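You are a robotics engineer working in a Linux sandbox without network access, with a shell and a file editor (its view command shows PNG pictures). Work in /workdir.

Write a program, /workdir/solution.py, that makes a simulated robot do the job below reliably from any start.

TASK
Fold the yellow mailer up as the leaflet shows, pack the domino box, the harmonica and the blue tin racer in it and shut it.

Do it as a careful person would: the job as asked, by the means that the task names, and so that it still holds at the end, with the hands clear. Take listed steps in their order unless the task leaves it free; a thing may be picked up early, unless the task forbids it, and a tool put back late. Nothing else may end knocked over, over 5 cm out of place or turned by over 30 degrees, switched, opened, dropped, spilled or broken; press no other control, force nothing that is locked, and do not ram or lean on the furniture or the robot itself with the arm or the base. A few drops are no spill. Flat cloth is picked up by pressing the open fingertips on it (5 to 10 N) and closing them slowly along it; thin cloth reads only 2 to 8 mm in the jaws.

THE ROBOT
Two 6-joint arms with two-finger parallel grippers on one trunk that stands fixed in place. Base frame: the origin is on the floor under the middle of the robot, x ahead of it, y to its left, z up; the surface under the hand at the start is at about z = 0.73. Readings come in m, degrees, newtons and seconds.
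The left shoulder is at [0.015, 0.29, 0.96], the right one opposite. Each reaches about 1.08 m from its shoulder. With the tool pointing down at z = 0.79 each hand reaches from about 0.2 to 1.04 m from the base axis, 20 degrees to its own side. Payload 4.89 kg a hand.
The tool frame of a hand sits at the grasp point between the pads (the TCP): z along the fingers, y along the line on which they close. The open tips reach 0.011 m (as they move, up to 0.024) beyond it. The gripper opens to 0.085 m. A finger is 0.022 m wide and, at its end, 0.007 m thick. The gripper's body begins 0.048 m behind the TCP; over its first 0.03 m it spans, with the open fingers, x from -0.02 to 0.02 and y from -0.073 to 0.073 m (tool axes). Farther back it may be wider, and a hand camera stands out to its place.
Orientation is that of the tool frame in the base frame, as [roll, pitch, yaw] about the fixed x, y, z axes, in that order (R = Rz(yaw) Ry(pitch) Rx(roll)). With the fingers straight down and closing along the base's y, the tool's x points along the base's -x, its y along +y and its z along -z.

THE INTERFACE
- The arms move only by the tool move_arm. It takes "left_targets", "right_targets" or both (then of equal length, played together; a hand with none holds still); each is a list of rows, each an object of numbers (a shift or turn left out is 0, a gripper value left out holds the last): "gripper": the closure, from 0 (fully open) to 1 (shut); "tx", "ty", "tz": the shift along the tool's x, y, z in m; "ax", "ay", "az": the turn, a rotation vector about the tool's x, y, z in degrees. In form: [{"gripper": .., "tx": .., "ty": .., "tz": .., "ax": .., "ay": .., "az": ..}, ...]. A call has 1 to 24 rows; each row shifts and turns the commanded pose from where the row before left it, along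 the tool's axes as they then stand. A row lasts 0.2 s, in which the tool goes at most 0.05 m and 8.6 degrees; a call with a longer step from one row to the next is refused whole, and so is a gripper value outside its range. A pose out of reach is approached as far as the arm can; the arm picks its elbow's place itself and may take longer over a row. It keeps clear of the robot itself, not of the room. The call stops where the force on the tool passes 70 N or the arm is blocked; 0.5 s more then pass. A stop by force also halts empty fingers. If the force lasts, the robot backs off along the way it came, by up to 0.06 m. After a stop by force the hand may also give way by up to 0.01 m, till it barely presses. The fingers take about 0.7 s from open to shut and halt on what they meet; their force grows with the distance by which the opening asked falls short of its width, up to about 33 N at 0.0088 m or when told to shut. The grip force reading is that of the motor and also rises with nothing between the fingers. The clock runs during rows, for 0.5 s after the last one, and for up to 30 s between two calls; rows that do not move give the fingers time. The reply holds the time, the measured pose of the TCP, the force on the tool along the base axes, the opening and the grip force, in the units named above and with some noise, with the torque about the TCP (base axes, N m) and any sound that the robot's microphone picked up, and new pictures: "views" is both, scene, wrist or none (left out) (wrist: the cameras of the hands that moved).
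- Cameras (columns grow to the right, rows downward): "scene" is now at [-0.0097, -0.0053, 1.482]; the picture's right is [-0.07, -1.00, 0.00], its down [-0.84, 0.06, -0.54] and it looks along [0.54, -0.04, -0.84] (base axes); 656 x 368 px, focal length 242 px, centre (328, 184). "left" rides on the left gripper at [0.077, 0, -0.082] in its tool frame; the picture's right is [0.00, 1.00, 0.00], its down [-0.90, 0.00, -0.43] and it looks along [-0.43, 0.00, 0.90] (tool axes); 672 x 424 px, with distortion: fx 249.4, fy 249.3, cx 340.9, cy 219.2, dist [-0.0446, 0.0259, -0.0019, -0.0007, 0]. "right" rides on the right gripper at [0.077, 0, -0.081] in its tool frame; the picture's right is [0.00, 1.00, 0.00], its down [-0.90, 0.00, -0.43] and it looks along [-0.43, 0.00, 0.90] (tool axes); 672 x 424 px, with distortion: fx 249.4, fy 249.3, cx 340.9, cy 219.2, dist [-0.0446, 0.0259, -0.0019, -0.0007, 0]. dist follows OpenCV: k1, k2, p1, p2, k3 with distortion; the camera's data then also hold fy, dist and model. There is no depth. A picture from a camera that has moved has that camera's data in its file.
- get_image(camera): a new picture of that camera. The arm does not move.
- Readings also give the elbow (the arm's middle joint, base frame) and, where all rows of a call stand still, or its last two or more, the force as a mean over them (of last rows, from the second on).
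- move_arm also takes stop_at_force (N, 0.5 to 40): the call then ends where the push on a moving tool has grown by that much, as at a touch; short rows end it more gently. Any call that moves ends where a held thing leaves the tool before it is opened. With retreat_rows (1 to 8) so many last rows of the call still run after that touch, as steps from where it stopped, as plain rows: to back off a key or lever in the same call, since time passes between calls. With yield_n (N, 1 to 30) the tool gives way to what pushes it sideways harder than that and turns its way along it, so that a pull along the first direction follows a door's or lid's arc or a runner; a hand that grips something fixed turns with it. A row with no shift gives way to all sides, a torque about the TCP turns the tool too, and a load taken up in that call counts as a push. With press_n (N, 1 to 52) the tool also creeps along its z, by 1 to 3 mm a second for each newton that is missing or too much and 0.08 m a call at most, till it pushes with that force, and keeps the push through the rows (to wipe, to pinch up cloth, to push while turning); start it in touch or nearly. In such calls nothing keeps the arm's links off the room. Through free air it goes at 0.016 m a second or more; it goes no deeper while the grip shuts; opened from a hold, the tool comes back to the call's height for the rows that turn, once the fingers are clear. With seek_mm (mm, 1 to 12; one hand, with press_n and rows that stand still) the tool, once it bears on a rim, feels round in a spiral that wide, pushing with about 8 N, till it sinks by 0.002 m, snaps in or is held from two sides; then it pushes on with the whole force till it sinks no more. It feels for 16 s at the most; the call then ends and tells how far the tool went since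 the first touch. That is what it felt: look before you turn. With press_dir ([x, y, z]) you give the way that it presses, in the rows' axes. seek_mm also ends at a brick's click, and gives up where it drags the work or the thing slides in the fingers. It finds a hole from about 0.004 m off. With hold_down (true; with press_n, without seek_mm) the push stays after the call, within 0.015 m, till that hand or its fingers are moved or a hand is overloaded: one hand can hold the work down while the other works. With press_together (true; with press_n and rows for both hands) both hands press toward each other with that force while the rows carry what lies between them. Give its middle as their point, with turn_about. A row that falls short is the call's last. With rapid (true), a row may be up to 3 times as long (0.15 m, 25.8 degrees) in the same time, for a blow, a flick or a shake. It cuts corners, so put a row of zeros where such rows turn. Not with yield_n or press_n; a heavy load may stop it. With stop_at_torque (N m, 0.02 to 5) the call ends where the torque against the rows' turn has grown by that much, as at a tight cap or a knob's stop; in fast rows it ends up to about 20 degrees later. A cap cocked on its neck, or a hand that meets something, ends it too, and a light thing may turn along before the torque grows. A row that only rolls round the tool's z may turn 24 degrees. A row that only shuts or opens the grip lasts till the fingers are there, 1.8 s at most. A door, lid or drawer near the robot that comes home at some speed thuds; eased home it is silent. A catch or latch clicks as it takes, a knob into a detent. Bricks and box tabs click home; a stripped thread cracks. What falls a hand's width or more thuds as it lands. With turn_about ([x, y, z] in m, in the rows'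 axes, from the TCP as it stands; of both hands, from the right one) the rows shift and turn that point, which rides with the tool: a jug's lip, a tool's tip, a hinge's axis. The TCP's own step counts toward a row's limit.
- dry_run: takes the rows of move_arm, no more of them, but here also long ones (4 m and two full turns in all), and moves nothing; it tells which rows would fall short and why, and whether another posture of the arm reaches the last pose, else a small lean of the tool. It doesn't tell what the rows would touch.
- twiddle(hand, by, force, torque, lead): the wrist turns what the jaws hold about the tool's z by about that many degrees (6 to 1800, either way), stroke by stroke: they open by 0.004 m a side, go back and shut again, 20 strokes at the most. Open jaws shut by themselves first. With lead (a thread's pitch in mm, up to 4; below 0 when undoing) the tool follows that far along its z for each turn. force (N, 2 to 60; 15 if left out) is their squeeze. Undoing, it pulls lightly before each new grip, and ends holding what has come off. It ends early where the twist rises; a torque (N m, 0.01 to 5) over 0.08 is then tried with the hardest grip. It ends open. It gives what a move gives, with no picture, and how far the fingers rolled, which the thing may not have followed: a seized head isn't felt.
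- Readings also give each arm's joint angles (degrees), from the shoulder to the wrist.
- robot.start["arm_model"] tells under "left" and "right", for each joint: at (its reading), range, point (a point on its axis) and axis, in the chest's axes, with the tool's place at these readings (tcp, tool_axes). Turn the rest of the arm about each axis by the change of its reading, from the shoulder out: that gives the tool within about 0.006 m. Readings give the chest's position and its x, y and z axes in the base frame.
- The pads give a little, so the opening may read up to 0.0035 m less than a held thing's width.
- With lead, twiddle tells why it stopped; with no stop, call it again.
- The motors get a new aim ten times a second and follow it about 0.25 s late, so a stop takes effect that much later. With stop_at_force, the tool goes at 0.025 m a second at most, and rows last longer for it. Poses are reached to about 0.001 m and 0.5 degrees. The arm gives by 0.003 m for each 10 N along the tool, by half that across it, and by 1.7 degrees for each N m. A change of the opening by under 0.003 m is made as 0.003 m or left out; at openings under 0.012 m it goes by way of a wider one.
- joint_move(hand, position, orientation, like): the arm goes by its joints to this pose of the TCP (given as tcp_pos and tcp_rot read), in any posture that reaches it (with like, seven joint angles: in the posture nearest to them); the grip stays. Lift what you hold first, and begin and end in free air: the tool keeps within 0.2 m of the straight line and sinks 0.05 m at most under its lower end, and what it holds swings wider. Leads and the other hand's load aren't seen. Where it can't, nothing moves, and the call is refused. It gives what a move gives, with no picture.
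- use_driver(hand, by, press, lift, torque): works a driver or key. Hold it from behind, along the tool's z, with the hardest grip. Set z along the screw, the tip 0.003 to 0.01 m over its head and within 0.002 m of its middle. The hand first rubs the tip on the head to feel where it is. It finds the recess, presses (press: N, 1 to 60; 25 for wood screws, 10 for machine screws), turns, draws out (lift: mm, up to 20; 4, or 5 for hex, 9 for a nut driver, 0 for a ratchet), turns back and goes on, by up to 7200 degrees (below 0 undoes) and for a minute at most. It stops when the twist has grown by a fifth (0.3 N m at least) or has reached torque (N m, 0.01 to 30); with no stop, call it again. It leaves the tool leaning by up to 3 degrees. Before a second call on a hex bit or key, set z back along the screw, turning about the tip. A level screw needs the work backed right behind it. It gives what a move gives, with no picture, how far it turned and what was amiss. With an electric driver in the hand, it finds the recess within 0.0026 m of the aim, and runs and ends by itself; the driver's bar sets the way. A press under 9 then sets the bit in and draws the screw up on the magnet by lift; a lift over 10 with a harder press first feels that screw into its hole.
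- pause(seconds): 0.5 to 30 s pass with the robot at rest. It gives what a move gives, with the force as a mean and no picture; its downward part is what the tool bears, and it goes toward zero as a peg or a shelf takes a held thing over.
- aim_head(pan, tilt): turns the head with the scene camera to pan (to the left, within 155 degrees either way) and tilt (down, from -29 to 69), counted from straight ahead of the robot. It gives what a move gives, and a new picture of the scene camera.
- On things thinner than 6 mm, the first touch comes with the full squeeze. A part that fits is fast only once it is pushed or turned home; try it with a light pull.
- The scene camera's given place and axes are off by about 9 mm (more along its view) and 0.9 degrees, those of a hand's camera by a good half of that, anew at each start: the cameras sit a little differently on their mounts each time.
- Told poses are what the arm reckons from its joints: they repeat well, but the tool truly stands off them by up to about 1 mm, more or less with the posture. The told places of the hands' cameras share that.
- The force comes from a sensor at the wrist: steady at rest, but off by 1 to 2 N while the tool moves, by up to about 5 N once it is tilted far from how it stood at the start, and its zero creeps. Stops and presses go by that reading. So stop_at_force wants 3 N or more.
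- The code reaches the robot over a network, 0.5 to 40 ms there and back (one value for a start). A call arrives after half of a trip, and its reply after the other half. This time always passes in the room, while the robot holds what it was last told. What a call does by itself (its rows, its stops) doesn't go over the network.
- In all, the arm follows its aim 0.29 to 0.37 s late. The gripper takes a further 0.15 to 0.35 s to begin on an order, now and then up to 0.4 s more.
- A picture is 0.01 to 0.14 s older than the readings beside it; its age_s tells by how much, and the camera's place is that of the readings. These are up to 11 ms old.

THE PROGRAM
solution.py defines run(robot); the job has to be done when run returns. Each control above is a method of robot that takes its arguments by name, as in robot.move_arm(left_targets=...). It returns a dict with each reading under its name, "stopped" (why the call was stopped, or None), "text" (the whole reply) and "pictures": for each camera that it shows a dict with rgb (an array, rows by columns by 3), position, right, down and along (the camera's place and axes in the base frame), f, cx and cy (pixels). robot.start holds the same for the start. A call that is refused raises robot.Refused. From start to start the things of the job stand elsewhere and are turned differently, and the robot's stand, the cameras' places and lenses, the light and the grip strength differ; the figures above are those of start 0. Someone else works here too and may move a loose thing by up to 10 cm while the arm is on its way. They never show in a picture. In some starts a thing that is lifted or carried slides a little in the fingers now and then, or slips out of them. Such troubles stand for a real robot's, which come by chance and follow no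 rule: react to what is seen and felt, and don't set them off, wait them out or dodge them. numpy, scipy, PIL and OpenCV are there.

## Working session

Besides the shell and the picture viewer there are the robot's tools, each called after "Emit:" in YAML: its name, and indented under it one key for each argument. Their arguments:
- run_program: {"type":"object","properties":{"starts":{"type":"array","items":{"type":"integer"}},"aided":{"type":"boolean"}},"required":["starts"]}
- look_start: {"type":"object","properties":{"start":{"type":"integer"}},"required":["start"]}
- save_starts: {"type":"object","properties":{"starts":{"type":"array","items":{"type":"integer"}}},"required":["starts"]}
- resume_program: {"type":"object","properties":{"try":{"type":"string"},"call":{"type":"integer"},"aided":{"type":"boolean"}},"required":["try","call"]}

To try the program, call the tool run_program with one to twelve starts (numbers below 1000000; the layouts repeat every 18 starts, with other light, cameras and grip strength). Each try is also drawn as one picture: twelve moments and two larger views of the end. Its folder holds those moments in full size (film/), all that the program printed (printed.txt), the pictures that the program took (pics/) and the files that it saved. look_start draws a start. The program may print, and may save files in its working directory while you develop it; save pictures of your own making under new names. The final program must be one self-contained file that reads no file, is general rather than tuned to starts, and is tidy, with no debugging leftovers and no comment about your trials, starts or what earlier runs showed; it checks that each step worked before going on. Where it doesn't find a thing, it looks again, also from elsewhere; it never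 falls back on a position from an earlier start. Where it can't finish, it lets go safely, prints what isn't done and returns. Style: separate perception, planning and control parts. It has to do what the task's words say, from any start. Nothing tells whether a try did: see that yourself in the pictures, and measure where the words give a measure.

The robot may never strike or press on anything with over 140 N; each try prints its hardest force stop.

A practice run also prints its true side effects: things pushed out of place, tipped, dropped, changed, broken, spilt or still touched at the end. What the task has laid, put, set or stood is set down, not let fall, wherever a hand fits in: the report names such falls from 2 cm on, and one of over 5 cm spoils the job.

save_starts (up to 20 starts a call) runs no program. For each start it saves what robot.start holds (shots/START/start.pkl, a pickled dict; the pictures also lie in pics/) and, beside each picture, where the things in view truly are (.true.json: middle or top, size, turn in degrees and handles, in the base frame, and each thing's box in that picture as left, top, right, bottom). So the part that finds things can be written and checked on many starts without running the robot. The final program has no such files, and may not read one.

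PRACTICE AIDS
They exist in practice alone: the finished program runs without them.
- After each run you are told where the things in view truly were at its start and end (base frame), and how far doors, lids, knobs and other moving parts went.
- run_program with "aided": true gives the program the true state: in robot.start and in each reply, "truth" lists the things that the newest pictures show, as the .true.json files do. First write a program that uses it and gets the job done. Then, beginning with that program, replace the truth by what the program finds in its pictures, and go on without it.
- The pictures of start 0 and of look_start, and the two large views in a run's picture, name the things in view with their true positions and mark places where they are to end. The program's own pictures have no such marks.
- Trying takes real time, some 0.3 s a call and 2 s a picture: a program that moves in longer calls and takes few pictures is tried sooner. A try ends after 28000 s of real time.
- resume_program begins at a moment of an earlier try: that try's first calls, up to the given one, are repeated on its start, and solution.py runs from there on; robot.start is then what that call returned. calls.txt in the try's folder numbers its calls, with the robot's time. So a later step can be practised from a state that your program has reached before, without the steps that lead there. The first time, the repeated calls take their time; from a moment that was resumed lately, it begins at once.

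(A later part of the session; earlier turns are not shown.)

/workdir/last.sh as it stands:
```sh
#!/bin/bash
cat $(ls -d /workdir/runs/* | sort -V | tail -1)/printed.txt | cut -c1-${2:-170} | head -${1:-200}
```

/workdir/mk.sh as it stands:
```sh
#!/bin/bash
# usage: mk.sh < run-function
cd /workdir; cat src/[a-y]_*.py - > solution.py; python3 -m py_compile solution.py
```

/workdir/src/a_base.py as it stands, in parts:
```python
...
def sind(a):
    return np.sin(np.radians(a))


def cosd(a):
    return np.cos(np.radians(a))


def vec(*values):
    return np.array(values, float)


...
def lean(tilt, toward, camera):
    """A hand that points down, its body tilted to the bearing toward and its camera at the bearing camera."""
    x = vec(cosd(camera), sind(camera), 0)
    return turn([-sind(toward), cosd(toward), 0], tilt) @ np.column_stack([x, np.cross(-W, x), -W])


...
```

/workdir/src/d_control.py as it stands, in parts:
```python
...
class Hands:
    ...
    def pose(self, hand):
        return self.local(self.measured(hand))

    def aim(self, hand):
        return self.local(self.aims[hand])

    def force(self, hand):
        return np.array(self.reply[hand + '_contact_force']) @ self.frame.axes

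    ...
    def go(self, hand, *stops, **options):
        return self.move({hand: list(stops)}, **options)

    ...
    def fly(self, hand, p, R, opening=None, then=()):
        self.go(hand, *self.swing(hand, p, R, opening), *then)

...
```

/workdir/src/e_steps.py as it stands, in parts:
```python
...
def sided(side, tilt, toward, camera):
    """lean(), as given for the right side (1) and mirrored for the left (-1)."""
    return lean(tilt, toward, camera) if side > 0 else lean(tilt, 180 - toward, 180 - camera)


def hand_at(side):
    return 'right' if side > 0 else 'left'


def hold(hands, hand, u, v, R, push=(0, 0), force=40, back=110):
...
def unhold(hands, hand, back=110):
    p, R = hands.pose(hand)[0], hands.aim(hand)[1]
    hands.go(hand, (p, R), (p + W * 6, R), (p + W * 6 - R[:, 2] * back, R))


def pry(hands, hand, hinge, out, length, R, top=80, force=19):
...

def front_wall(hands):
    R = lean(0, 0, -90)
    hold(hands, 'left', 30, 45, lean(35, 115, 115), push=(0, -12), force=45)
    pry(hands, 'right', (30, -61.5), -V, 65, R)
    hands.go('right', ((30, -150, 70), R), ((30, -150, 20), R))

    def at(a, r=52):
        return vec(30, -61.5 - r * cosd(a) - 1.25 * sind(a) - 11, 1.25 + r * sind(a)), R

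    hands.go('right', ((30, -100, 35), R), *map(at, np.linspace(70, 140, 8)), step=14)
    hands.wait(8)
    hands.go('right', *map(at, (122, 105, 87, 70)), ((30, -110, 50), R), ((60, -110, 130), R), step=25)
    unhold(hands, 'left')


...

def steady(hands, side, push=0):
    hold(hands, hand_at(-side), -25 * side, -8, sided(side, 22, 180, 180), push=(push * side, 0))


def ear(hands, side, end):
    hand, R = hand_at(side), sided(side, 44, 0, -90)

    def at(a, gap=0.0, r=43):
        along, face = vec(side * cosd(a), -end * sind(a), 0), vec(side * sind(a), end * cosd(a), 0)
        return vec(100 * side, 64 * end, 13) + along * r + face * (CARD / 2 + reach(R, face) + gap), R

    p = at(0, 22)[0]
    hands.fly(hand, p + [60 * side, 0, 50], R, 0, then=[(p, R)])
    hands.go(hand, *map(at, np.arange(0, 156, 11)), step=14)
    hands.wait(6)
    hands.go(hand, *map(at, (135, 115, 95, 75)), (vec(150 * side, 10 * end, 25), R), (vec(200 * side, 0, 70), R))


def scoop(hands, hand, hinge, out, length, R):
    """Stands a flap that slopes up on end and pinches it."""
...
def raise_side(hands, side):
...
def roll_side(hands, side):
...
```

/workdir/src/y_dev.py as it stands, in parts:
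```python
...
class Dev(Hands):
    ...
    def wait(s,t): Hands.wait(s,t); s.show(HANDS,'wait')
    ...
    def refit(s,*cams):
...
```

```bash
cd /workdir; python3 - <<'E'
s=open('src/e_steps.py').read()
a=s.index("def front_wall("); b=s.index("def steady(")
s=s[:a]+'''def insist(hands, hand, p, R, limit=30):
    """Leans on, against the arm's give, till the tip really is at p."""
    for _ in range(3):
        error = p - hands.pose(hand)[0]
        if np.linalg.norm(error) < 1 or np.linalg.norm(hands.force(hand)) > limit:
            break
        hands.go(hand, (hands.aim(hand)[0] + error, R), step=3)


def front_wall(hands):
    R = lean(0, 0, -90)
    hold(hands, 'left', 30, 45, lean(35, 115, 115), push=(0, -12), force=45)
    pry(hands, 'right', (30, -61.5), -V, 65, R)

    def at(a, r=55):
        return vec(30, -72.5 - r * cosd(a) - 1.25 * sind(a), 1.25 + r * sind(a) - 1.25 * cosd(a)), R

    hands.go('right', ((30, -150, 70), R), ((30, -150, 20), R), ((30, -125, 22), R))
    hands.go('right', ((30, -100, 37), R), *map(at, np.linspace(70, 157, 9)), step=14)
    insist(hands, 'right', *at(154.5))
    hands.wait(8)
    hands.go('right', *map(at, (140, 122, 105, 87, 70)), ((30, -110, 50), R), ((60, -110, 130), R), step=25)
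    unhold(hands, 'left')


def back_wall(hands):
    R = lean(0, 0, 180)
    hands.fly('left', (-200, 150, 130), lean(0, 0, -90))
    hold(hands, 'right', 0, 175, lean(35, -60, -60), push=(0, 12), force=45)
    pry(hands, 'left', (0, 246), V, 58, lean(0, 0, -90), top=84)
    scoop(hands, 'left', (0, 246), V, 58, R)
    unhold(hands, 'right')
    hold(hands, 'right', 158, -15, lean(40, 0, -90), force=45)

    def pinch(wall, lid, flap):
        links = ((64.8, wall), (119.7, lid), (31.5, flap))
        return vec(0, 61.5, 1) + sum(r * vec(0, cosd(a), sind(a)) for r, a in links), lean(flap - 90, -90, 180)

    hands.go('left', *[pinch(a, a, max(90, a - 10)) for a in (8, 16, 26, 38, 52, 66, 80, 95, 110, 125)], step=27)
    hands.go('left', *[pinch(a, a, f) for a, f in ((110, 102), (95, 92), (80, 82), (65, 74), (52, 68))], step=30)
    hands.go('left', pinch(70, 42, 68), step=4)
    hands.go('left', pinch(88, 38, 68), step=4)
    hands.go('left', *[pinch(a, a - 58, f) for a, f in ((105, 72), (120, 78), (135, 86), (147, 94))], step=14)
    hands.go('left', pinch(156, 98, 100), step=8)
    insist(hands, 'left', *pinch(154.5, 96.5, 100))
    hands.wait(8)
    hands.go('left', *[pinch(a, b, f) for a, b, f in ((140, 88, 97), (122, 78, 94), (105, 68, 92), (92, 60, 90))], step=25)
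    p, R = pinch(92, 60, 90)
    hands.go('left', (p, R, 60), (p, R), (p, R), (p - R[:, 2] * 60, R))
    unhold(hands, 'right')


'''+s[b:]
s=s.replace("sided(side, 44, 0, -90)","sided(side, 48, 0, -90)")
s=s.replace("""    p = at(0, 22)[0]
    hands.fly(hand, p + [60 * side, 0, 50], R, 0, then=[(p, R)])
    hands.go(hand, *map(at, np.arange(0, 156, 11)), step=14)
""","""    p = vec(140 * side, 125 * end, 13)
    hands.fly(hand, p + [70 * side, 0, 60], R, 0, then=[(p, R)])
    hands.go(hand, at(-25, r=50), at(-12, r=46), *map(at, np.arange(0, 156, 11)), step=14)
""")
open('src/e_steps.py','w').write(s)
E
./mk.sh <<'E'
@guard
def run(h):
    h.refit(); h.watch=['fw','lfe']; h.quiet=True
    front_wall(h)
    h.refit(); h.watch=['bw','l','tf','lbe']; h.quiet=False
    back_wall(h); h.quiet=True
    h.fly('left',(-200,-20,220),lean(0,0,-150))
    h.refit('scene','left'); h.watch=['fw','bw','rfe','rbe','lfe','lbe']
    for side in (1,-1):
        steady(h,side)
        for end in (-1,1): ear(h,side,end)
        unhold(h,hand_at(-side))
        h.fly(hand_at(-side),(-200*side,-20,150),lean(0,0,-90))
        h.refit()
    h.watch=['fw','bw','lfe','lbe','low','lwt','liw']
    steady(h,-1,7)
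    raise_side(h,-1); h.refit('scene','left'); h.quiet=False
    roll_side(h,-1)
    unhold(h,'right')
    h.refit('scene','left','right')
E
```

```text
(no output)
```

Emit:
resume_program:
  try: "runs/011_start14"
  call: 2
  aided: true

```text
start 14: the program ran to its end; ended at 234 s after 104 calls; force stops 0; side effects: toy box is still touched; toy box left inner is still touched; picture: runs/019_start14/film.png
truly, at the start (base frame, m): yellow mailer middle [0.44, 0.213, 0.731], turned -91.0 degrees; domino box middle [0.547, -0.209, 0.748], turned -55.0 degrees; yellow mailer inside top [0.444, 0.213, 0.733], turned -91.0 degrees; harmonica middle [0.692, -0.12, 0.748], turned -54.0 degrees; blue tin racer middle [0.624, -0.162, 0.748], turned -64.0 degrees; posting board middle [0.607, -0.173, 0.734], turned -58.0 degrees; yellow mailer right inner wall middle [0.438, 0.005, 0.731], turned to 0.0 degrees (shut 90.0, open 0.0); yellow mailer left lid wing middle [0.628, 0.327, 0.731], turned to 0.0 degrees (shut 90.0, open 0.0); yellow mailer lid middle [0.626, 0.211, 0.731], turned to -0.0 degrees (shut 90.0, open 0.0); yellow mailer tuck flap middle [0.715, 0.21, 0.731], turned to -0.0 degrees (shut 90.0, open 0.0); yellow mailer left back ear middle [0.534, 0.339, 0.731], turned to 0.0 degrees (shut 90.0, open 0.0); yellow mailer back wall middle [0.534, 0.212, 0.731], turned to -0.0 degrees (shut 90.0, open 0.0); yellow mailer right wall top middle [0.438, 0.041, 0.731], turned to 0.0 degrees (shut 90.0, open 0.0); mailer leaflet middle [0.902, 0.213, 0.863], turned -85.0 degrees; yellow mailer right back ear middle [0.531, 0.084, 0.731], turned to 0.0 degrees (shut 90.0, open 0.0); yellow mailer right lid wing middle [0.626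, 0.094, 0.731], turned to 0.0 degrees (shut 90.0, open 0.0)
truly, at the end (base frame, m): yellow mailer middle [0.44, 0.215, 0.731], turned -90.0 degrees; yellow mailer inside top [0.444, 0.215, 0.733], turned -90.0 degrees; yellow mailer left inner wall middle [0.44, 0.294, 0.786], turned to 113.9 degrees (shut 90.0, open 0.0); yellow mailer left wall top middle [0.441, 0.322, 0.8], turned to 10.8 degrees (shut 90.0, open 0.0); yellow mailer left outer wall middle [0.441, 0.32, 0.764], turned to 86.7 degrees (shut 90.0, open 0.0); yellow mailer left front ear middle [0.404, 0.315, 0.765], turned to 91.5 degrees (shut 90.0, open 0.0); yellow mailer front wall middle [0.376, 0.216, 0.764], turned to 85.7 degrees (shut 90.0, open 0.0); yellow mailer right front ear middle [0.402, 0.117, 0.765], turned to 92.2 degrees (shut 90.0, open 0.0); yellow mailer left back ear middle [0.512, 0.316, 0.772], turned to 86.7 degrees (shut 90.0, open 0.0); yellow mailer back wall middle [0.528, 0.214, 0.75], turned to 34.2 degrees (shut 90.0, open 0.0); yellow mailer right outer wall middle [0.439, 0.079, 0.732], turned to 0.0 degrees (shut 90.0, open 0.0); yellow mailer right back ear middle [0.512, 0.104, 0.77], turned to 67.6 degrees (shut 90.0, open 0.0); yellow mailer right wall top middle [0.438, 0.043, 0.732], turned to 0.9 degrees (shut 90.0, open 0.0); yellow mailer left lid wing middle [0.582, 0.33, 0.823], turned to 0.4 degrees (shut 90.0, open 0.0); yellow mailer lid middle [0.581, 0.214, 0.822], turned to 29.9 degrees (shut 90.0, open 0.0); yellow mailer right inner wall middle [0.438, 0.008, 0.732], turned to -0.0 degrees (shut 90.0, open 0.0)
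truly, parts that move: yellow mailer right inner wall turns from 90 (shut) to 0 (open) degrees: 0 at the start, 0 to 0 on the way, -0 at the end; yellow mailer left lid wing turns from 90 (shut) to 0 (open) degrees: 0 at the start, 0 to 0.4 on the way, 0.4 at the end; yellow mailer lid turns from 90 (shut) to 0 (open) degrees: -0 at the start, -0.1 to 58 on the way, 29.9 at the end; yellow mailer tuck flap turns from 90 (shut) to 0 (open) degrees: -0 at the start, -36.7 to 90.7 on the way, 5.6 at the end; yellow mailer left back ear turns from 90 (shut) to 0 (open) degrees: 0 at the start, 0 to 115.8 on the way, 86.7 at the end; yellow mailer back wall turns from 90 (shut) to 0 (open) degrees: -0 at the start, -0.1 to 121 on the way, 34.2 at the end; yellow mailer right wall top turns from 90 (shut) to 0 (open) degrees: 0 at the start, 0 to 1.3 on the way, 0.9 at the end; yellow mailer right back ear turns from 90 (shut) to 0 (open) degrees: 0 at the start, 0 to 117.3 on the way, 67.6 at the end

TRUTH (array([-0.4, -0.2,  2. ]), -90.0, 0) riw=0 rwt=1 row=-0 rfe=-33 rbe=0 rlw=0 llw=0 lfe=-33 liw=-0 lwt=-0 tf=6
wait      130.8 l [-24.7  -7.8   6.3] e [-0.5  2.4 13.4] F [ 1. -2. 39.] w0   fw=87 bw=49 rfe=156 rbe=0 lfe=-33 lbe=0
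wait      130.8 r [ 66.1 -34.   13.3] e [-1.1 -0.8  0.3] F [ 1. -1.  2.] w0   fw=87 bw=49 rfe=156 rbe=0 lfe=-33 lbe=0
wait      145.3 l [-24.7  -7.8   6.3] e [-0.5  2.4 13.4] F [ 1. -2. 39.] w0   fw=86 bw=34 rfe=92 rbe=117 lfe=-33 lbe=0
wait      145.3 r [65.5 32.6 12.8] e [-1.7 -0.5 -0.2] F [ 1. -3.  2.] w0   fw=86 bw=34 rfe=92 rbe=117 lfe=-33 lbe=0
TRUTH (array([ 0.1, -0. ,  1. ]), -90.0, 0) riw=0 rwt=1 row=0 rfe=92 rbe=68 rlw=0 lfe=-33 liw=-0 lwt=-0 low=0 llw=0
wait      173.3 l [-66.9 -33.2  13.6] e [ 0.3 -0.   0.6] F [0. 2. 1.] w0   fw=86 bw=40 rfe=92 rbe=68 lfe=156 lbe=0
wait      173.3 r [23.7 -8.8  6.5] e [-2.8  2.2 18.1] F [ 3. -0. 39.] w0   fw=86 bw=40 rfe=92 rbe=68 lfe=156 lbe=0
wait      187.9 l [-66.9  33.   14. ] e [ 0.3 -0.2  1. ] F [-0. -0. -0.] w0   fw=86 bw=33 rfe=92 rbe=68 lfe=92 lbe=116
wait      187.9 r [23.7 -8.8  6.5] e [-2.8  2.2 18.1] F [ 2. -1. 39.] w0   fw=86 bw=33 rfe=92 rbe=68 lfe=92 lbe=116
TRUTH (array([-0.7, -0.3,  1. ]), -90.0, 0) liw=-0 lwt=-0 low=0 lfe=92 lbe=67 llw=0 rfe=92 riw=-0 rwt=1 rbe=68 row=0
TRUTH (array([-0.3,  0.7,  1. ]), -90.0, 0) fw=86 rfe=92 liw=30 bw=40 row=0 rbe=68 lwt=1 lfe=92 rwt=1 low=40 llw=0
roll_side 224.5 l [-242.7   -0.6   74.8] e [ 0.3 -0.6  0.5] F [-0. -1. -0.] w63   fw=86 bw=40 lfe=92 lbe=67 low=40 lwt=1 liw=30
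roll_side 226.9 l [-150.4   -0.5  112.4] e [ 1.4 -0.5 -0.9] F [-1. -0. -0.] w62   fw=86 bw=40 lfe=92 lbe=71 low=68 lwt=3 liw=43
roll_side 229.3 l [-111.6   -0.3   98.4] e [ 0.4 -0.3 -0.7] F [-1.  0.  1.] w63   fw=86 bw=40 lfe=92 lbe=80 low=78 lwt=6 liw=60
roll_side 231.1 l [-94.1  -0.6  68.6] e [ 0.9 -0.6 -0.7] F [-0.  1.  2.] w58   fw=86 bw=37 lfe=92 lbe=84 low=81 lwt=11 liw=89
roll_side 232.5 l [-91.6  -0.2  56.7] e [ 0.4 -0.2  0.2] F [ 0. -0.  2.] w52   fw=86 bw=36 lfe=92 lbe=83 low=82 lwt=11 liw=102
roll_side 234.3 l [-89.3  -0.2  46.7] e [0. 0. 0.] F [ 1. -1.  2.] w44 stopped in row 4 (left hand): the held thing left the tool;   fw=86 bw=34 lfe=92 lbe=87 low=87 lwt=11 liw=114
FAILED the left hand did not get through: stopped in row 4 (left hand): the held thing left the tool; the commanded pose is now the measured one
TRUTH (array([-0.6,  0.2,  1. ]), -90.0, 0) liw=114 lwt=11 low=87 lfe=92 fw=86 rfe=92 lbe=87 bw=34 row=0 rbe=68 rwt=1 llw=0 l=30 riw=-0
```

```bash
cd /workdir; ./last.sh 42 130 | grep -v '^hold\|^pry\|^scoop'
```

```text
TRUTH (array([-213.,  440.,    1.]), -91.0, 0) rfe=-0 riw=0 rwt=0 row=0 fw=0 rbe=0 llw=0 l=-0 tf=-0 lbe=0 bw=-0
wait      37.1 l [30.1 44.3  8.2] e [ 0.6  9.1 15.3] F [ 2. 10. 44.] w0   fw=155 lfe=-61
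wait      37.1 r [ 30.5 -23.1  25.6] e [-1.9 -0.5  3.5] F [-2. -2.  5.] w0   fw=155 lfe=-61
TRUTH (array([-0.4, -0.7,  1. ]), -91.0, 0) bw=0 rfe=-33 l=-0 fw=91 lbe=0 rbe=0 llw=-0 rlw=0 tf=-0 row=0 low=0 rwt=-0
back_wall 46.8 l [-200.4  150.4  129.6] e [-0.4  0.4 -0.4] F [ 0. -0.  0.] w0   l=-0 lbe=0
unhold    71.6 r [ 28.  121.2 103.6] e [-1.1  0.3 -1.1] F [-0. -2. -0.] w0   bw=-0 l=0 tf=90 lbe=0
back_wall 83.9 l [  0.  -57.1 180.2] e [ 0.   0.6 -0.5] F [ 1.  3. -0.] w3   bw=121 l=6 tf=-12
back_wall 86.5 l [ -0.6 187.1 175.8] e [-0.6  0.2  0.2] F [-2.  1.  1.] w3   bw=51 l=1 tf=15 lbe=0
back_wall 87.5 l [ -0.9 187.6 174.9] e [-0.9  3.2  3.7] F [-4.  7.  8.] w3   bw=51 l=1 tf=16 lbe=0
back_wall 88.9 l [ -1.1 179.  180.7] e [-1.1  9.1 12. ] F [-2. 19. 25.] w3   bw=54 l=1 tf=15 lbe=0
back_wall 92.3 l [ -0.2   7.5 188.7] e [-0.2  0.4  1.3] F [-1. -0.  4.] w3   bw=71 l=56 tf=-33 lbe=0
back_wall 94.0 l [ -0.2 -20.4 177.8] e [-0.2 -0.5  0.8] F [-0. -1.  4.] w3   bw=80 l=56 tf=-37
insist    95.0 l [ -0.2 -15.8 179. ] e [-0.4 -0.4  1. ] F [-2. -1.  5.] w3   bw=78 l=58 tf=-35
wait      103.5 l [ -0.2 -15.8 178.7] e [-0.4 -0.4  0.7] F [-1. -1.  4.] w3   bw=78 l=58 tf=-36
wait      103.5 r [157.3 -15.4   5. ] e [-0.7  3.  16.6] F [ 1. -2. 45.] w0   bw=78 l=58 tf=-36
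back_wall 105.7 l [ -0.4 118.9 200.9] e [-0.4 -0.2 -0. ] F [-1. -1.  0.] w3   bw=49 l=34 tf=7 lbe=0
back_wall 108.1 l [  0.2 118.7 261. ] e [ 0.2 -0.4  0.1] F [ 0. -0. -0.] w60   bw=49 l=32 tf=6
unhold    109.7 r [227.5 -15.4  94.5] e [-0.5  0.  -0.8] F [-0. -2.  1.] w0   bw=49 l=32 tf=6
TRUTH (array([-0.4, -0.2,  2. ]), -90.0, 0) riw=0 rwt=1 row=-0 rfe=-33 rbe=0 rlw=0 llw=0 lfe=-33 liw=-0 lwt=-0 tf=6
wait      130.8 l [-24.7  -7.8   6.3] e [-0.5  2.4 13.4] F [ 1. -2. 39.] w0   fw=87 bw=49 rfe=156 rbe=0 lfe=-33 lbe=0
wait      130.8 r [ 66.1 -34.   13.3] e [-1.1 -0.8  0.3] F [ 1. -1.  2.] w0   fw=87 bw=49 rfe=156 rbe=0 lfe=-33 lbe=0
wait      145.3 l [-24.7  -7.8   6.3] e [-0.5  2.4 13.4] F [ 1. -2. 39.] w0   fw=86 bw=34 rfe=92 rbe=117 lfe=-33 lbe=0
wait      145.3 r [65.5 32.6 12.8] e [-1.7 -0.5 -0.2] F [ 1. -3.  2.] w0   fw=86 bw=34 rfe=92 rbe=117 lfe=-33 lbe=0
TRUTH (array([ 0.1, -0. ,  1. ]), -90.0, 0) riw=0 rwt=1 row=0 rfe=92 rbe=68 rlw=0 lfe=-33 liw=-0 lwt=-0 low=0 llw=0
wait      173.3 l [-66.9 -33.2  13.6] e [ 0.3 -0.   0.6] F [0. 2. 1.] w0   fw=86 bw=40 rfe=92 rbe=68 lfe=156 lbe=0
wait      173.3 r [23.7 -8.8  6.5] e [-2.8  2.2 18.1] F [ 3. -0. 39.] w0   fw=86 bw=40 rfe=92 rbe=68 lfe=156 lbe=0
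```

```bash
cd /workdir && ls && ls src tmp runs && cat mk.sh last.sh && cat src/a_base.py
```

```text
__pycache__
last.sh
lib0.py
lib1.py
mk.sh
pics
runs
shots
solution.py
src
start0
tmp
runs:
002_start0
003_start12
004_start12
005_start12
006_start12
007_start12
008_start12
009_start12
010_start14
011_start14
012_start14
013_start14
014_start14
015_start14
016_start14
017_start14
018_start14
019_start14

src:
a_base.py
d_control.py
e_steps.py
y_dev.py

tmp:
a.png
b.png
c.png
geo.py
lay.py
lay2.py
mont.py
ortho.py
sheet0.png
sheet1.png
t1.py
#!/bin/bash
# usage: mk.sh < run-function
cd /workdir; cat src/[a-y]_*.py - > solution.py; python3 -m py_compile solution.py
#!/bin/bash
cat $(ls -d /workdir/runs/* | sort -V | tail -1)/printed.txt | cut -c1-${2:-170} | head -${1:-200}
"""Folds a roll-end mailer, packs three things in it and shuts it.

Lengths are in mm and angles in degrees. The mailer's frame has its origin on the table under the middle of the
box's floor, U to the right, V toward the lid and W up. A hand's pose is that of the tip of its shut fingers.
"""
import cv2
import numpy as np
from scipy.optimize import least_squares
from scipy.spatial.transform import Rotation

U, V, W = np.eye(3)
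HANDS = ('left', 'right')
TABLE = 730.0
TIP = 24.0


class Failed(Exception):
    """A step did not come off."""


# ---------------------------------------------------------------- geometry

def sind(a):
    return np.sin(np.radians(a))


def cosd(a):
    return np.cos(np.radians(a))


def vec(*values):
    return np.array(values, float)


def unit(v):
    return np.asarray(v, float) / np.linalg.norm(v)


def turn(axis, angle):
    return Rotation.from_rotvec(np.asarray(axis, float) * angle, degrees=True).as_matrix()


def turn_between(a, b):
    """The rotation vector, in the axes of a, that takes orientation a to b."""
    return Rotation.from_matrix(a.T @ b).as_rotvec(degrees=True)


def wrap(angle, period=360):
    return (angle + period / 2) % period - period / 2


def lean(tilt, toward, camera):
    """A hand that points down, its body tilted to the bearing toward and its camera at the bearing camera."""
    x = vec(cosd(camera), sind(camera), 0)
    return turn([-sind(toward), cosd(toward), 0], tilt) @ np.column_stack([x, np.cross(-W, x), -W])


class Frame:
    """An upright frame on the table."""

    def __init__(self, x, y, yaw, z=TABLE):
        self.origin, self.yaw, self.axes = vec(x, y, z), yaw, turn(W, yaw)

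    def to_base(self, p):
        return np.asarray(p, float) @ self.axes.T + self.origin

    def from_base(self, p):
        return (np.asarray(p, float) - self.origin) @ self.axes

    def moved(self, du, dv, dyaw=0.0, dw=0.0):
        x, y, z = self.to_base([du, dv, dw])
        return Frame(x, y, self.yaw + dyaw, z)


class Arm:
    """The kinematics of one arm, in the base frame."""
    JOINTS = [0, 1, 3, 4, 5, 6]

    def __init__(self, start, hand):
        model = start['arm_model'][hand]
        chest, axes = np.array(start['chest position']), np.array(start['chest axes'])
        self.zero = np.array(model['at'])[self.JOINTS]
        self.range = np.array(model['range'])[self.JOINTS]
        self.points = 1000 * (chest + np.array(model['point'])[self.JOINTS] @ axes)
        self.axes = np.array(model['axis'])[self.JOINTS] @ axes
        self.tool = Rotation.from_euler('xyz', start[hand + '_tcp_rot'], degrees=True).as_matrix()
        self.tip = 1000 * np.array(start[hand + '_tcp_pos']) + self.tool[:, 2] * TIP

    def forward(self, q):
        """The tip's pose, and the joints' points and axes."""
        turns = Rotation.from_rotvec(self.axes * (q - self.zero)[:, None], degrees=True).as_matrix()
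        R, shift, points, axes = np.eye(3), np.zeros(3), [], []
        for point, axis, joint in zip(self.points, self.axes, turns):
            points.append(R @ point + shift)
            axes.append(R @ axis)
            R = R @ joint
            shift = points[-1] - R @ point
        return R @ self.tip + shift, R @ self.tool, np.array(points), np.array(axes)

    def solve(self, p, R, q):
        """The joint angles for a pose that lie nearest to q, or None."""
        for _ in range(25):
            tip, tool, points, axes = self.forward(q)
            error = np.r_[p - tip, 300 * Rotation.from_matrix(R @ tool.T).as_rotvec()]
            if np.linalg.norm(error) < 1:
                return q
            J = np.vstack([np.cross(axes, tip - points).T, 300 * axes.T])
            step = np.degrees(J.T @ np.linalg.solve(J @ J.T + 100 * np.eye(6), error))
            q = q + step / max(1, np.abs(step).max() / 30)
        return None

    def margin(self, q):
        """How far the joints are from their stops, a straight elbow and a straight wrist."""
        return min((q - self.range[:, 0]).min(), (self.range[:, 1] - q).min(), q[2] - 12, abs(wrap(q[4], 180)) - 10)
```

```bash
cd /workdir && cat src/d_control.py src/e_steps.py src/y_dev.py
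```

```text
# ---------------------------------------------------------------- control

class Hands:
    """Moves the two hands through poses given in the mailer's frame."""
    STIFFNESS = 2.9

    def __init__(self, robot):
        self.robot, self.reply = robot, robot.start
        self.frame = Frame(0, 0, -90)
        self.aims = {hand: self.measured(hand) for hand in HANDS}

    def measured(self, hand):
        R = Rotation.from_euler('xyz', self.reply[hand + '_tcp_rot'], degrees=True).as_matrix()
        return 1000 * np.array(self.reply[hand + '_tcp_pos']) + R[:, 2] * TIP, R

    def local(self, pose):
        return self.frame.from_base(pose[0]), self.frame.axes.T @ pose[1]

    def pose(self, hand):
        return self.local(self.measured(hand))

    def aim(self, hand):
        return self.local(self.aims[hand])

    def force(self, hand):
        return np.array(self.reply[hand + '_contact_force']) @ self.frame.axes

    def opening(self, hand):
        return 1000 * self.reply[hand + '_gripper_width']

    def rows(self, paths, step, angle):
        """Cuts paths of equally many (point, orientation[, opening]) into rows, with the aim after each row."""
        rows = {hand: [] for hand in paths}
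        now = {hand: self.aims[hand] for hand in paths}
        for stops in zip(*paths.values()):
            goals = {hand: (self.frame.to_base(stop[0]), self.frame.axes @ stop[1]) for hand, stop in zip(paths, stops)}
            count = max(max(np.linalg.norm(p - now[hand][0]) / step,
                            np.linalg.norm(turn_between(now[hand][1], R)) / angle) for hand, (p, R) in goals.items())
            count = max(1, int(np.ceil(count - 1e-6)))
            for hand, stop in zip(paths, stops):
                (p, R), (goal, goal_R) = now[hand], goals[hand]
                shift, twist = (goal - p) / count, turn_between(R, goal_R) / count
                for _ in range(count):
                    new_p, new_R = p + shift, R @ turn(twist, 1)
                    move = R.T @ (new_p - new_R[:, 2] * TIP - p + R[:, 2] * TIP) / 1000
                    row = dict(zip(('tx', 'ty', 'tz', 'ax', 'ay', 'az'), map(float, (*move, *twist))))
                    if len(stop) > 2:
                        row['gripper'] = float(np.clip(1 - stop[2] / 85, 0, 1))
                    p, R = new_p, new_R
                    rows[hand].append((row, (p, R)))
                now[hand] = p, R
        return rows

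    def move(self, paths, step=44.0, angle=8.5, **options):
        """Plays the paths, a dict by hand. Fails where a hand is stopped or falls short."""
        rows = self.rows(paths, step, angle)
        for first in range(0, len(next(iter(rows.values()))), 24):
            part = {hand: rows[hand][first:first + 24] for hand in rows}
            try:
                self.reply = self.robot.move_arm(**{hand + '_targets': [row for row, _ in part[hand]] for hand in part},
                                                 **options)
            except self.robot.Refused as refusal:
                raise Failed(f'a move was refused: {refusal}')
            self.aims.update({hand: part[hand][-1][1] for hand in part})
            short = [hand for hand in part if self.reply['stopped'] or self.lags(hand)]
            self.aims.update({hand: self.measured(hand) for hand in short})
            if short and 'stop_at_force' in options:
                return True
            if short:
                raise Failed(f"the {short[0]} hand did not get through: {self.reply['stopped'] or 'it fell short'}")
        return False

    def lags(self, hand):
        (p, R), (aim, aim_R), load = self.measured(hand), self.aims[hand], np.linalg.norm(self.force(hand))
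        return np.linalg.norm(p - aim) > 4 + load / 2 or np.linalg.norm(turn_between(R, aim_R)) > 2.5 + load / 10

    def go(self, hand, *stops, **options):
        return self.move({hand: list(stops)}, **options)

    def swing(self, hand, p, R, opening=None):
        """Stops on a straight line to a pose, along which the wrist rolls the way that keeps it from its stop."""
        start, start_R = self.aim(hand)
        shoulder = self.frame.from_base([60, 420 if hand == 'left' else -420, 0])

        def split(point, axes):
            axis = np.cross(-W, axes[:, 2])
            tilt = axis / max(np.linalg.norm(axis), 1e-9) * np.degrees(np.arccos(np.clip(-axes[2, 2], -1, 1)))
            x, home = turn(tilt, -1) @ axes[:, 0], shoulder - point
            home = np.degrees(np.arctan2(home[1], home[0]))
            return np.r_[point, tilt, home + wrap(np.degrees(np.arctan2(x[1], x[0])) - home)]

        a, b = split(start, start_R), split(np.asarray(p, float), R)
        count = int(max(np.linalg.norm(b[:3] - a[:3]) / 43, np.linalg.norm(b[3:] - a[3:]) / 8.2)) + 1
        extra = () if opening is None else (opening,)
        return [(x[:3], turn(x[3:6], 1) @ lean(0, 0, x[6]), *extra) for x in np.linspace(a, b, count + 1)[1:]]

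    def fly(self, hand, p, R, opening=None, then=()):
        self.go(hand, *self.swing(hand, p, R, opening), *then)

    def wait(self, seconds):
        self.reply = self.robot.pause(seconds=seconds)


MAT, CARD = -0.3, 2.5


def reach(R, direction):
    """How far the shut tip stands out from its middle in a direction."""
    return 11 * abs(R[:, 0] @ direction) + 7.5 * abs(R[:, 1] @ direction)


def shortening(opening):
    """How far the finger tips draw back from the shut tip as they open."""
    return 57.2 - np.sqrt(57.5 ** 2 - (opening / 2 - 5.5) ** 2)


def sided(side, tilt, toward, camera):
    """lean(), as given for the right side (1) and mirrored for the left (-1)."""
    return lean(tilt, toward, camera) if side > 0 else lean(tilt, 180 - toward, 180 - camera)


def hand_at(side):
    return 'right' if side > 0 else 'left'


def hold(hands, hand, u, v, R, push=(0, 0), force=40, back=110):
    p, wanted = vec(u, v, MAT + CARD + reach(R, W)), vec(-push[0], -push[1], force)
    hands.fly(hand, p - R[:, 2] * back, R, 0, then=[(p + W * 6, R)])
    aim = p - wanted / hands.STIFFNESS
    hands.go(hand, (p, R), (aim, R), step=4)
    for _ in range(3):
        missing = wanted - hands.force(hand)
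        if np.linalg.norm(missing) < 4:
            break
        aim = aim - np.clip(missing / 3.3, -6, 6)
        hands.go(hand, (aim, R), step=4)


def unhold(hands, hand, back=110):
    p, R = hands.pose(hand)[0], hands.aim(hand)[1]
    hands.go(hand, (p, R), (p + W * 6, R), (p + W * 6 - R[:, 2] * back, R))


def pry(hands, hand, hinge, out, length, R, top=80, force=19):
    hinge, tip = vec(*hinge, MAT - 0.7), reach(R, out)
    edge = hinge + out * (length + tip)
    hands.fly(hand, edge + out * 6 + W * 90, R, 0, then=[(edge + out * 6 + W * 4, R)])
    depth = force / hands.STIFFNESS
    hands.go(hand, (edge + out * 6, R), (edge + out * 2, R), (edge - out * depth, R), step=3)
    for _ in range(4):
        missing = force - hands.force(hand) @ out
        if abs(missing) < 2:
            break
        depth += np.clip(missing / hands.STIFFNESS, -3, 4)
        hands.go(hand, (edge - out * depth, R), step=3)
    radius = length - depth
    arc = [(hinge + out * (tip + radius * cosd(a)) + W * radius * sind(a), R)
           for a in [3, 6, 9, 12, 16, 20, 25, 30, *np.linspace(36, top, 7)]]
    hands.go(hand, *arc)
    p = hands.pose(hand)[0]
    hands.go(hand, (p, R), (p + out * 2 + W * 12, R))


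def insist(hands, hand, p, R, limit=30):
    """Leans on, against the arm's give, till the tip really is at p."""
    for _ in range(3):
        error = p - hands.pose(hand)[0]
        if np.linalg.norm(error) < 1 or np.linalg.norm(hands.force(hand)) > limit:
            break
        hands.go(hand, (hands.aim(hand)[0] + error, R), step=3)


def front_wall(hands):
    R = lean(0, 0, -90)
    hold(hands, 'left', 30, 45, lean(35, 115, 115), push=(0, -12), force=45)
    pry(hands, 'right', (30, -61.5), -V, 65, R)

    def at(a, r=55):
        return vec(30, -72.5 - r * cosd(a) - 1.25 * sind(a), 1.25 + r * sind(a) - 1.25 * cosd(a)), R

    hands.go('right', ((30, -150, 70), R), ((30, -150, 20), R), ((30, -125, 22), R))
    hands.go('right', ((30, -100, 37), R), *map(at, np.linspace(70, 157, 9)), step=14)
    insist(hands, 'right', *at(154.5))
    hands.wait(8)
    hands.go('right', *map(at, (140, 122, 105, 87, 70)), ((30, -110, 50), R), ((60, -110, 130), R), step=25)
    unhold(hands, 'left')


def back_wall(hands):
    R = lean(0, 0, 180)
    hands.fly('left', (-200, 150, 130), lean(0, 0, -90))
    hold(hands, 'right', 0, 175, lean(35, -60, -60), push=(0, 12), force=45)
    pry(hands, 'left', (0, 246), V, 58, lean(0, 0, -90), top=84)
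    scoop(hands, 'left', (0, 246), V, 58, R)
    unhold(hands, 'right')
    hold(hands, 'right', 158, -15, lean(40, 0, -90), force=45)

    def pinch(wall, lid, flap):
        links = ((64.8, wall), (119.7, lid), (31.5, flap))
        return vec(0, 61.5, 1) + sum(r * vec(0, cosd(a), sind(a)) for r, a in links), lean(flap - 90, -90, 180)

    hands.go('left', *[pinch(a, a, max(90, a - 10)) for a in (8, 16, 26, 38, 52, 66, 80, 95, 110, 125)], step=27)
    hands.go('left', *[pinch(a, a, f) for a, f in ((110, 102), (95, 92), (80, 82), (65, 74), (52, 68))], step=30)
    hands.go('left', pinch(70, 42, 68), step=4)
    hands.go('left', pinch(88, 38, 68), step=4)
    hands.go('left', *[pinch(a, a - 58, f) for a, f in ((105, 72), (120, 78), (135, 86), (147, 94))], step=14)
    hands.go('left', pinch(156, 98, 100), step=8)
    insist(hands, 'left', *pinch(154.5, 96.5, 100))
    hands.wait(8)
    hands.go('left', *[pinch(a, b, f) for a, b, f in ((140, 88, 97), (122, 78, 94), (105, 68, 92), (92, 60, 90))], step=25)
    p, R = pinch(92, 60, 90)
    hands.go('left', (p, R, 60), (p, R), (p, R), (p - R[:, 2] * 60, R))
    unhold(hands, 'right')


def steady(hands, side, push=0):
    hold(hands, hand_at(-side), -25 * side, -8, sided(side, 22, 180, 180), push=(push * side, 0))


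def ear(hands, side, end):
    hand, R = hand_at(side), sided(side, 48, 0, -90)

    def at(a, gap=0.0, r=43):
        along, face = vec(side * cosd(a), -end * sind(a), 0), vec(side * sind(a), end * cosd(a), 0)
        return vec(100 * side, 64 * end, 13) + along * r + face * (CARD / 2 + reach(R, face) + gap), R

    p = vec(140 * side, 125 * end, 13)
    hands.fly(hand, p + [70 * side, 0, 60], R, 0, then=[(p, R)])
    hands.go(hand, at(-25, r=50), at(-12, r=46), *map(at, np.arange(0, 156, 11)), step=14)
    hands.wait(6)
    hands.go(hand, *map(at, (135, 115, 95, 75)), (vec(150 * side, 10 * end, 25), R), (vec(200 * side, 0, 70), R))


def scoop(hands, hand, hinge, out, length, R):
    """Stands a flap that slopes up on end and pinches it."""
    hinge = vec(*hinge, 0)

    def stop(a, opening):
        return (hinge + out * (length * cosd(a) + CARD / 2 - opening / 2)
                + W * (length * sind(a) - 26 - shortening(opening)), R, opening)

    p = hinge + out * (length - 24)
    hands.fly(hand, p + W * (length + 22), R, 60, then=[(p + W * 10, R)])
    hands.go(hand, *[stop(a, 60) for a in (42, 54, 65, 75)], step=20)
    hands.go(hand, stop(80, 45), stop(85, 30), stop(88, 15), (hinge + W * (length - 25), R, 0), step=10)


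def raise_side(hands, side):
    hand, R, out = hand_at(side), sided(side, 0, 0, -90), U * side
    pry(hands, hand, (172.5 * side, 0), out, 66.8, sided(side, 0, 0, 0), top=88, force=14)
    scoop(hands, hand, (175.3 * side, 0), out, 64, R)

    def stop(a):
        return out * (103.2 + 72 * cosd(a)) + W * (32 + 72 * sind(a)), R

    hands.go(hand, *map(stop, np.linspace(15, 88, 7)), step=16)
    p = stop(88)[0]
    hands.go(hand, (p + out * 20, R, 62), (p + out * 25, R), (p + out * 25, R), (p + out * 50 + W * 50, R))


def roll_side(hands, side):
    hand, R, out = hand_at(side), sided(side, 0, 0, -90), U * side

    def jaws(outward, up, opening=62):
        """The pose that has the tip of the inner pad at the given place."""
        return out * (outward + opening / 2) + W * (up - shortening(opening)), R, opening

    def over(outer, inner):
        return jaws(111 + 72 * cosd(outer) + 50 * cosd(inner) + 1.25 * sind(inner), 1 + 72 * sind(outer) + 50 * sind(inner))

    p = jaws(212, 80)[0]
    hands.fly(hand, p + W * 65, R, 62, then=[(p, R)])
    hands.go(hand, over(45, 67), over(60, 84), over(74, 103), step=14)
    hands.go(hand, over(82, 122), over(84, 140), step=10)
    hands.go(hand, over(84, 160), jaws(66, 74, 58), step=8)
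    hands.go(hand, jaws(66, 60, 52), step=4)
    hands.go(hand, jaws(69, 48, 44), step=3)
    hands.go(hand, jaws(76, 38, 33), step=3, views='wrist')
    hands.go(hand, jaws(85, 31, 21), step=3)
    p = jaws(95, 30, 9.5)[0]
    hands.go(hand, (p, R, 0), (p, R), (p, R), views='both')
    hands.go(hand, (p, R, 40), (p, R), (p, R))
    hands.go(hand, (p + W * 100, R))


np.set_printoptions(precision=1,suppress=True,linewidth=200)
import inspect
def _ab(n): return ''.join(w[0] for w in n[14:].split())
def _things(r):
    t=r.get('truth',[]); return t['things'] if isinstance(t,dict) else t
class Dev(Hands):
    watch=(); quiet=False; n=0
    def show(s,hs,tag=''):
        T={_ab(x['name']):x['now'] for x in _things(s.reply) if 'now' in x}
        for h in hs:
            p,R=s.pose(h); c,C=s.aim(h)
            print(f"{tag[:9]:9s} {s.reply['clock']:.1f} {h[0]}",p,'e',p-c,'F',s.force(h).round(0),'w%.0f'%s.opening(h),(s.reply['stopped'] or '')[:60],s.reply.get('sound') or '',' '.join(f'{k}={T[k]:.0f}' for k in s.watch if k in T))
    def move(s,paths,*a,**k):
        tag=[f.function for f in inspect.stack(0)[1:4] if f.function not in('go','fly')][0]
        try: r=Hands.move(s,paths,*a,**k)
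        except Failed:
            s.show(paths,tag); raise
        if not s.quiet: s.show(paths,tag)
        return r
    def wait(s,t): Hands.wait(s,t); s.show(HANDS,'wait')
    def truth(s,*cams):
        T={}
        for c in cams or ['scene']:
            for x in _things(s.robot.get_image(camera=c)): T[x['name']]=x
        m=T.get('yellow mailer')
        print('TRUTH',None if not m else (s.frame.from_base(1000*np.array(m['centre'])),m['yaw'],m['tilt']),' '.join(f"{_ab(n)}={x['now']:.0f}" for n,x in T.items() if 'now' in x))
        return T
    def refit(s,*cams):
        T=s.truth(*cams); P=[];Q=[]
        for n,q in {'back wall':(0,61.5),'front wall':(0,-61.5),'left outer wall':(-103.2,0),'right outer wall':(103.2,0)}.items():
            if 'yellow mailer '+n in T: P.append(T['yellow mailer '+n]['pivot'][:2]);Q.append(q)
        m=T.get('yellow mailer')
        if m is None: print('no truth for the mailer'); return T
        P.append(m['centre'][:2]);Q.append((0,0)); P=np.array(P)*1000;Q=np.array(Q,float)
        p=P-P.mean(0);q=Q-Q.mean(0); a=np.radians(m['yaw'])
        sn=(q[:,0]*p[:,1]-q[:,1]*p[:,0]).sum()+3000*np.sin(a); c=(q*p).sum()+3000*np.cos(a); yaw=np.degrees(np.arctan2(sn,c))
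        s.frame=Frame(*(P.mean(0)-turn(W,yaw)[:2,:2]@Q.mean(0)),yaw); return T

def guard(f):
    def run(robot):
        h=Dev(robot)
        try: f(h)
        except Failed as e: print('FAILED',e); h.truth('scene','left','right')
    return run
```

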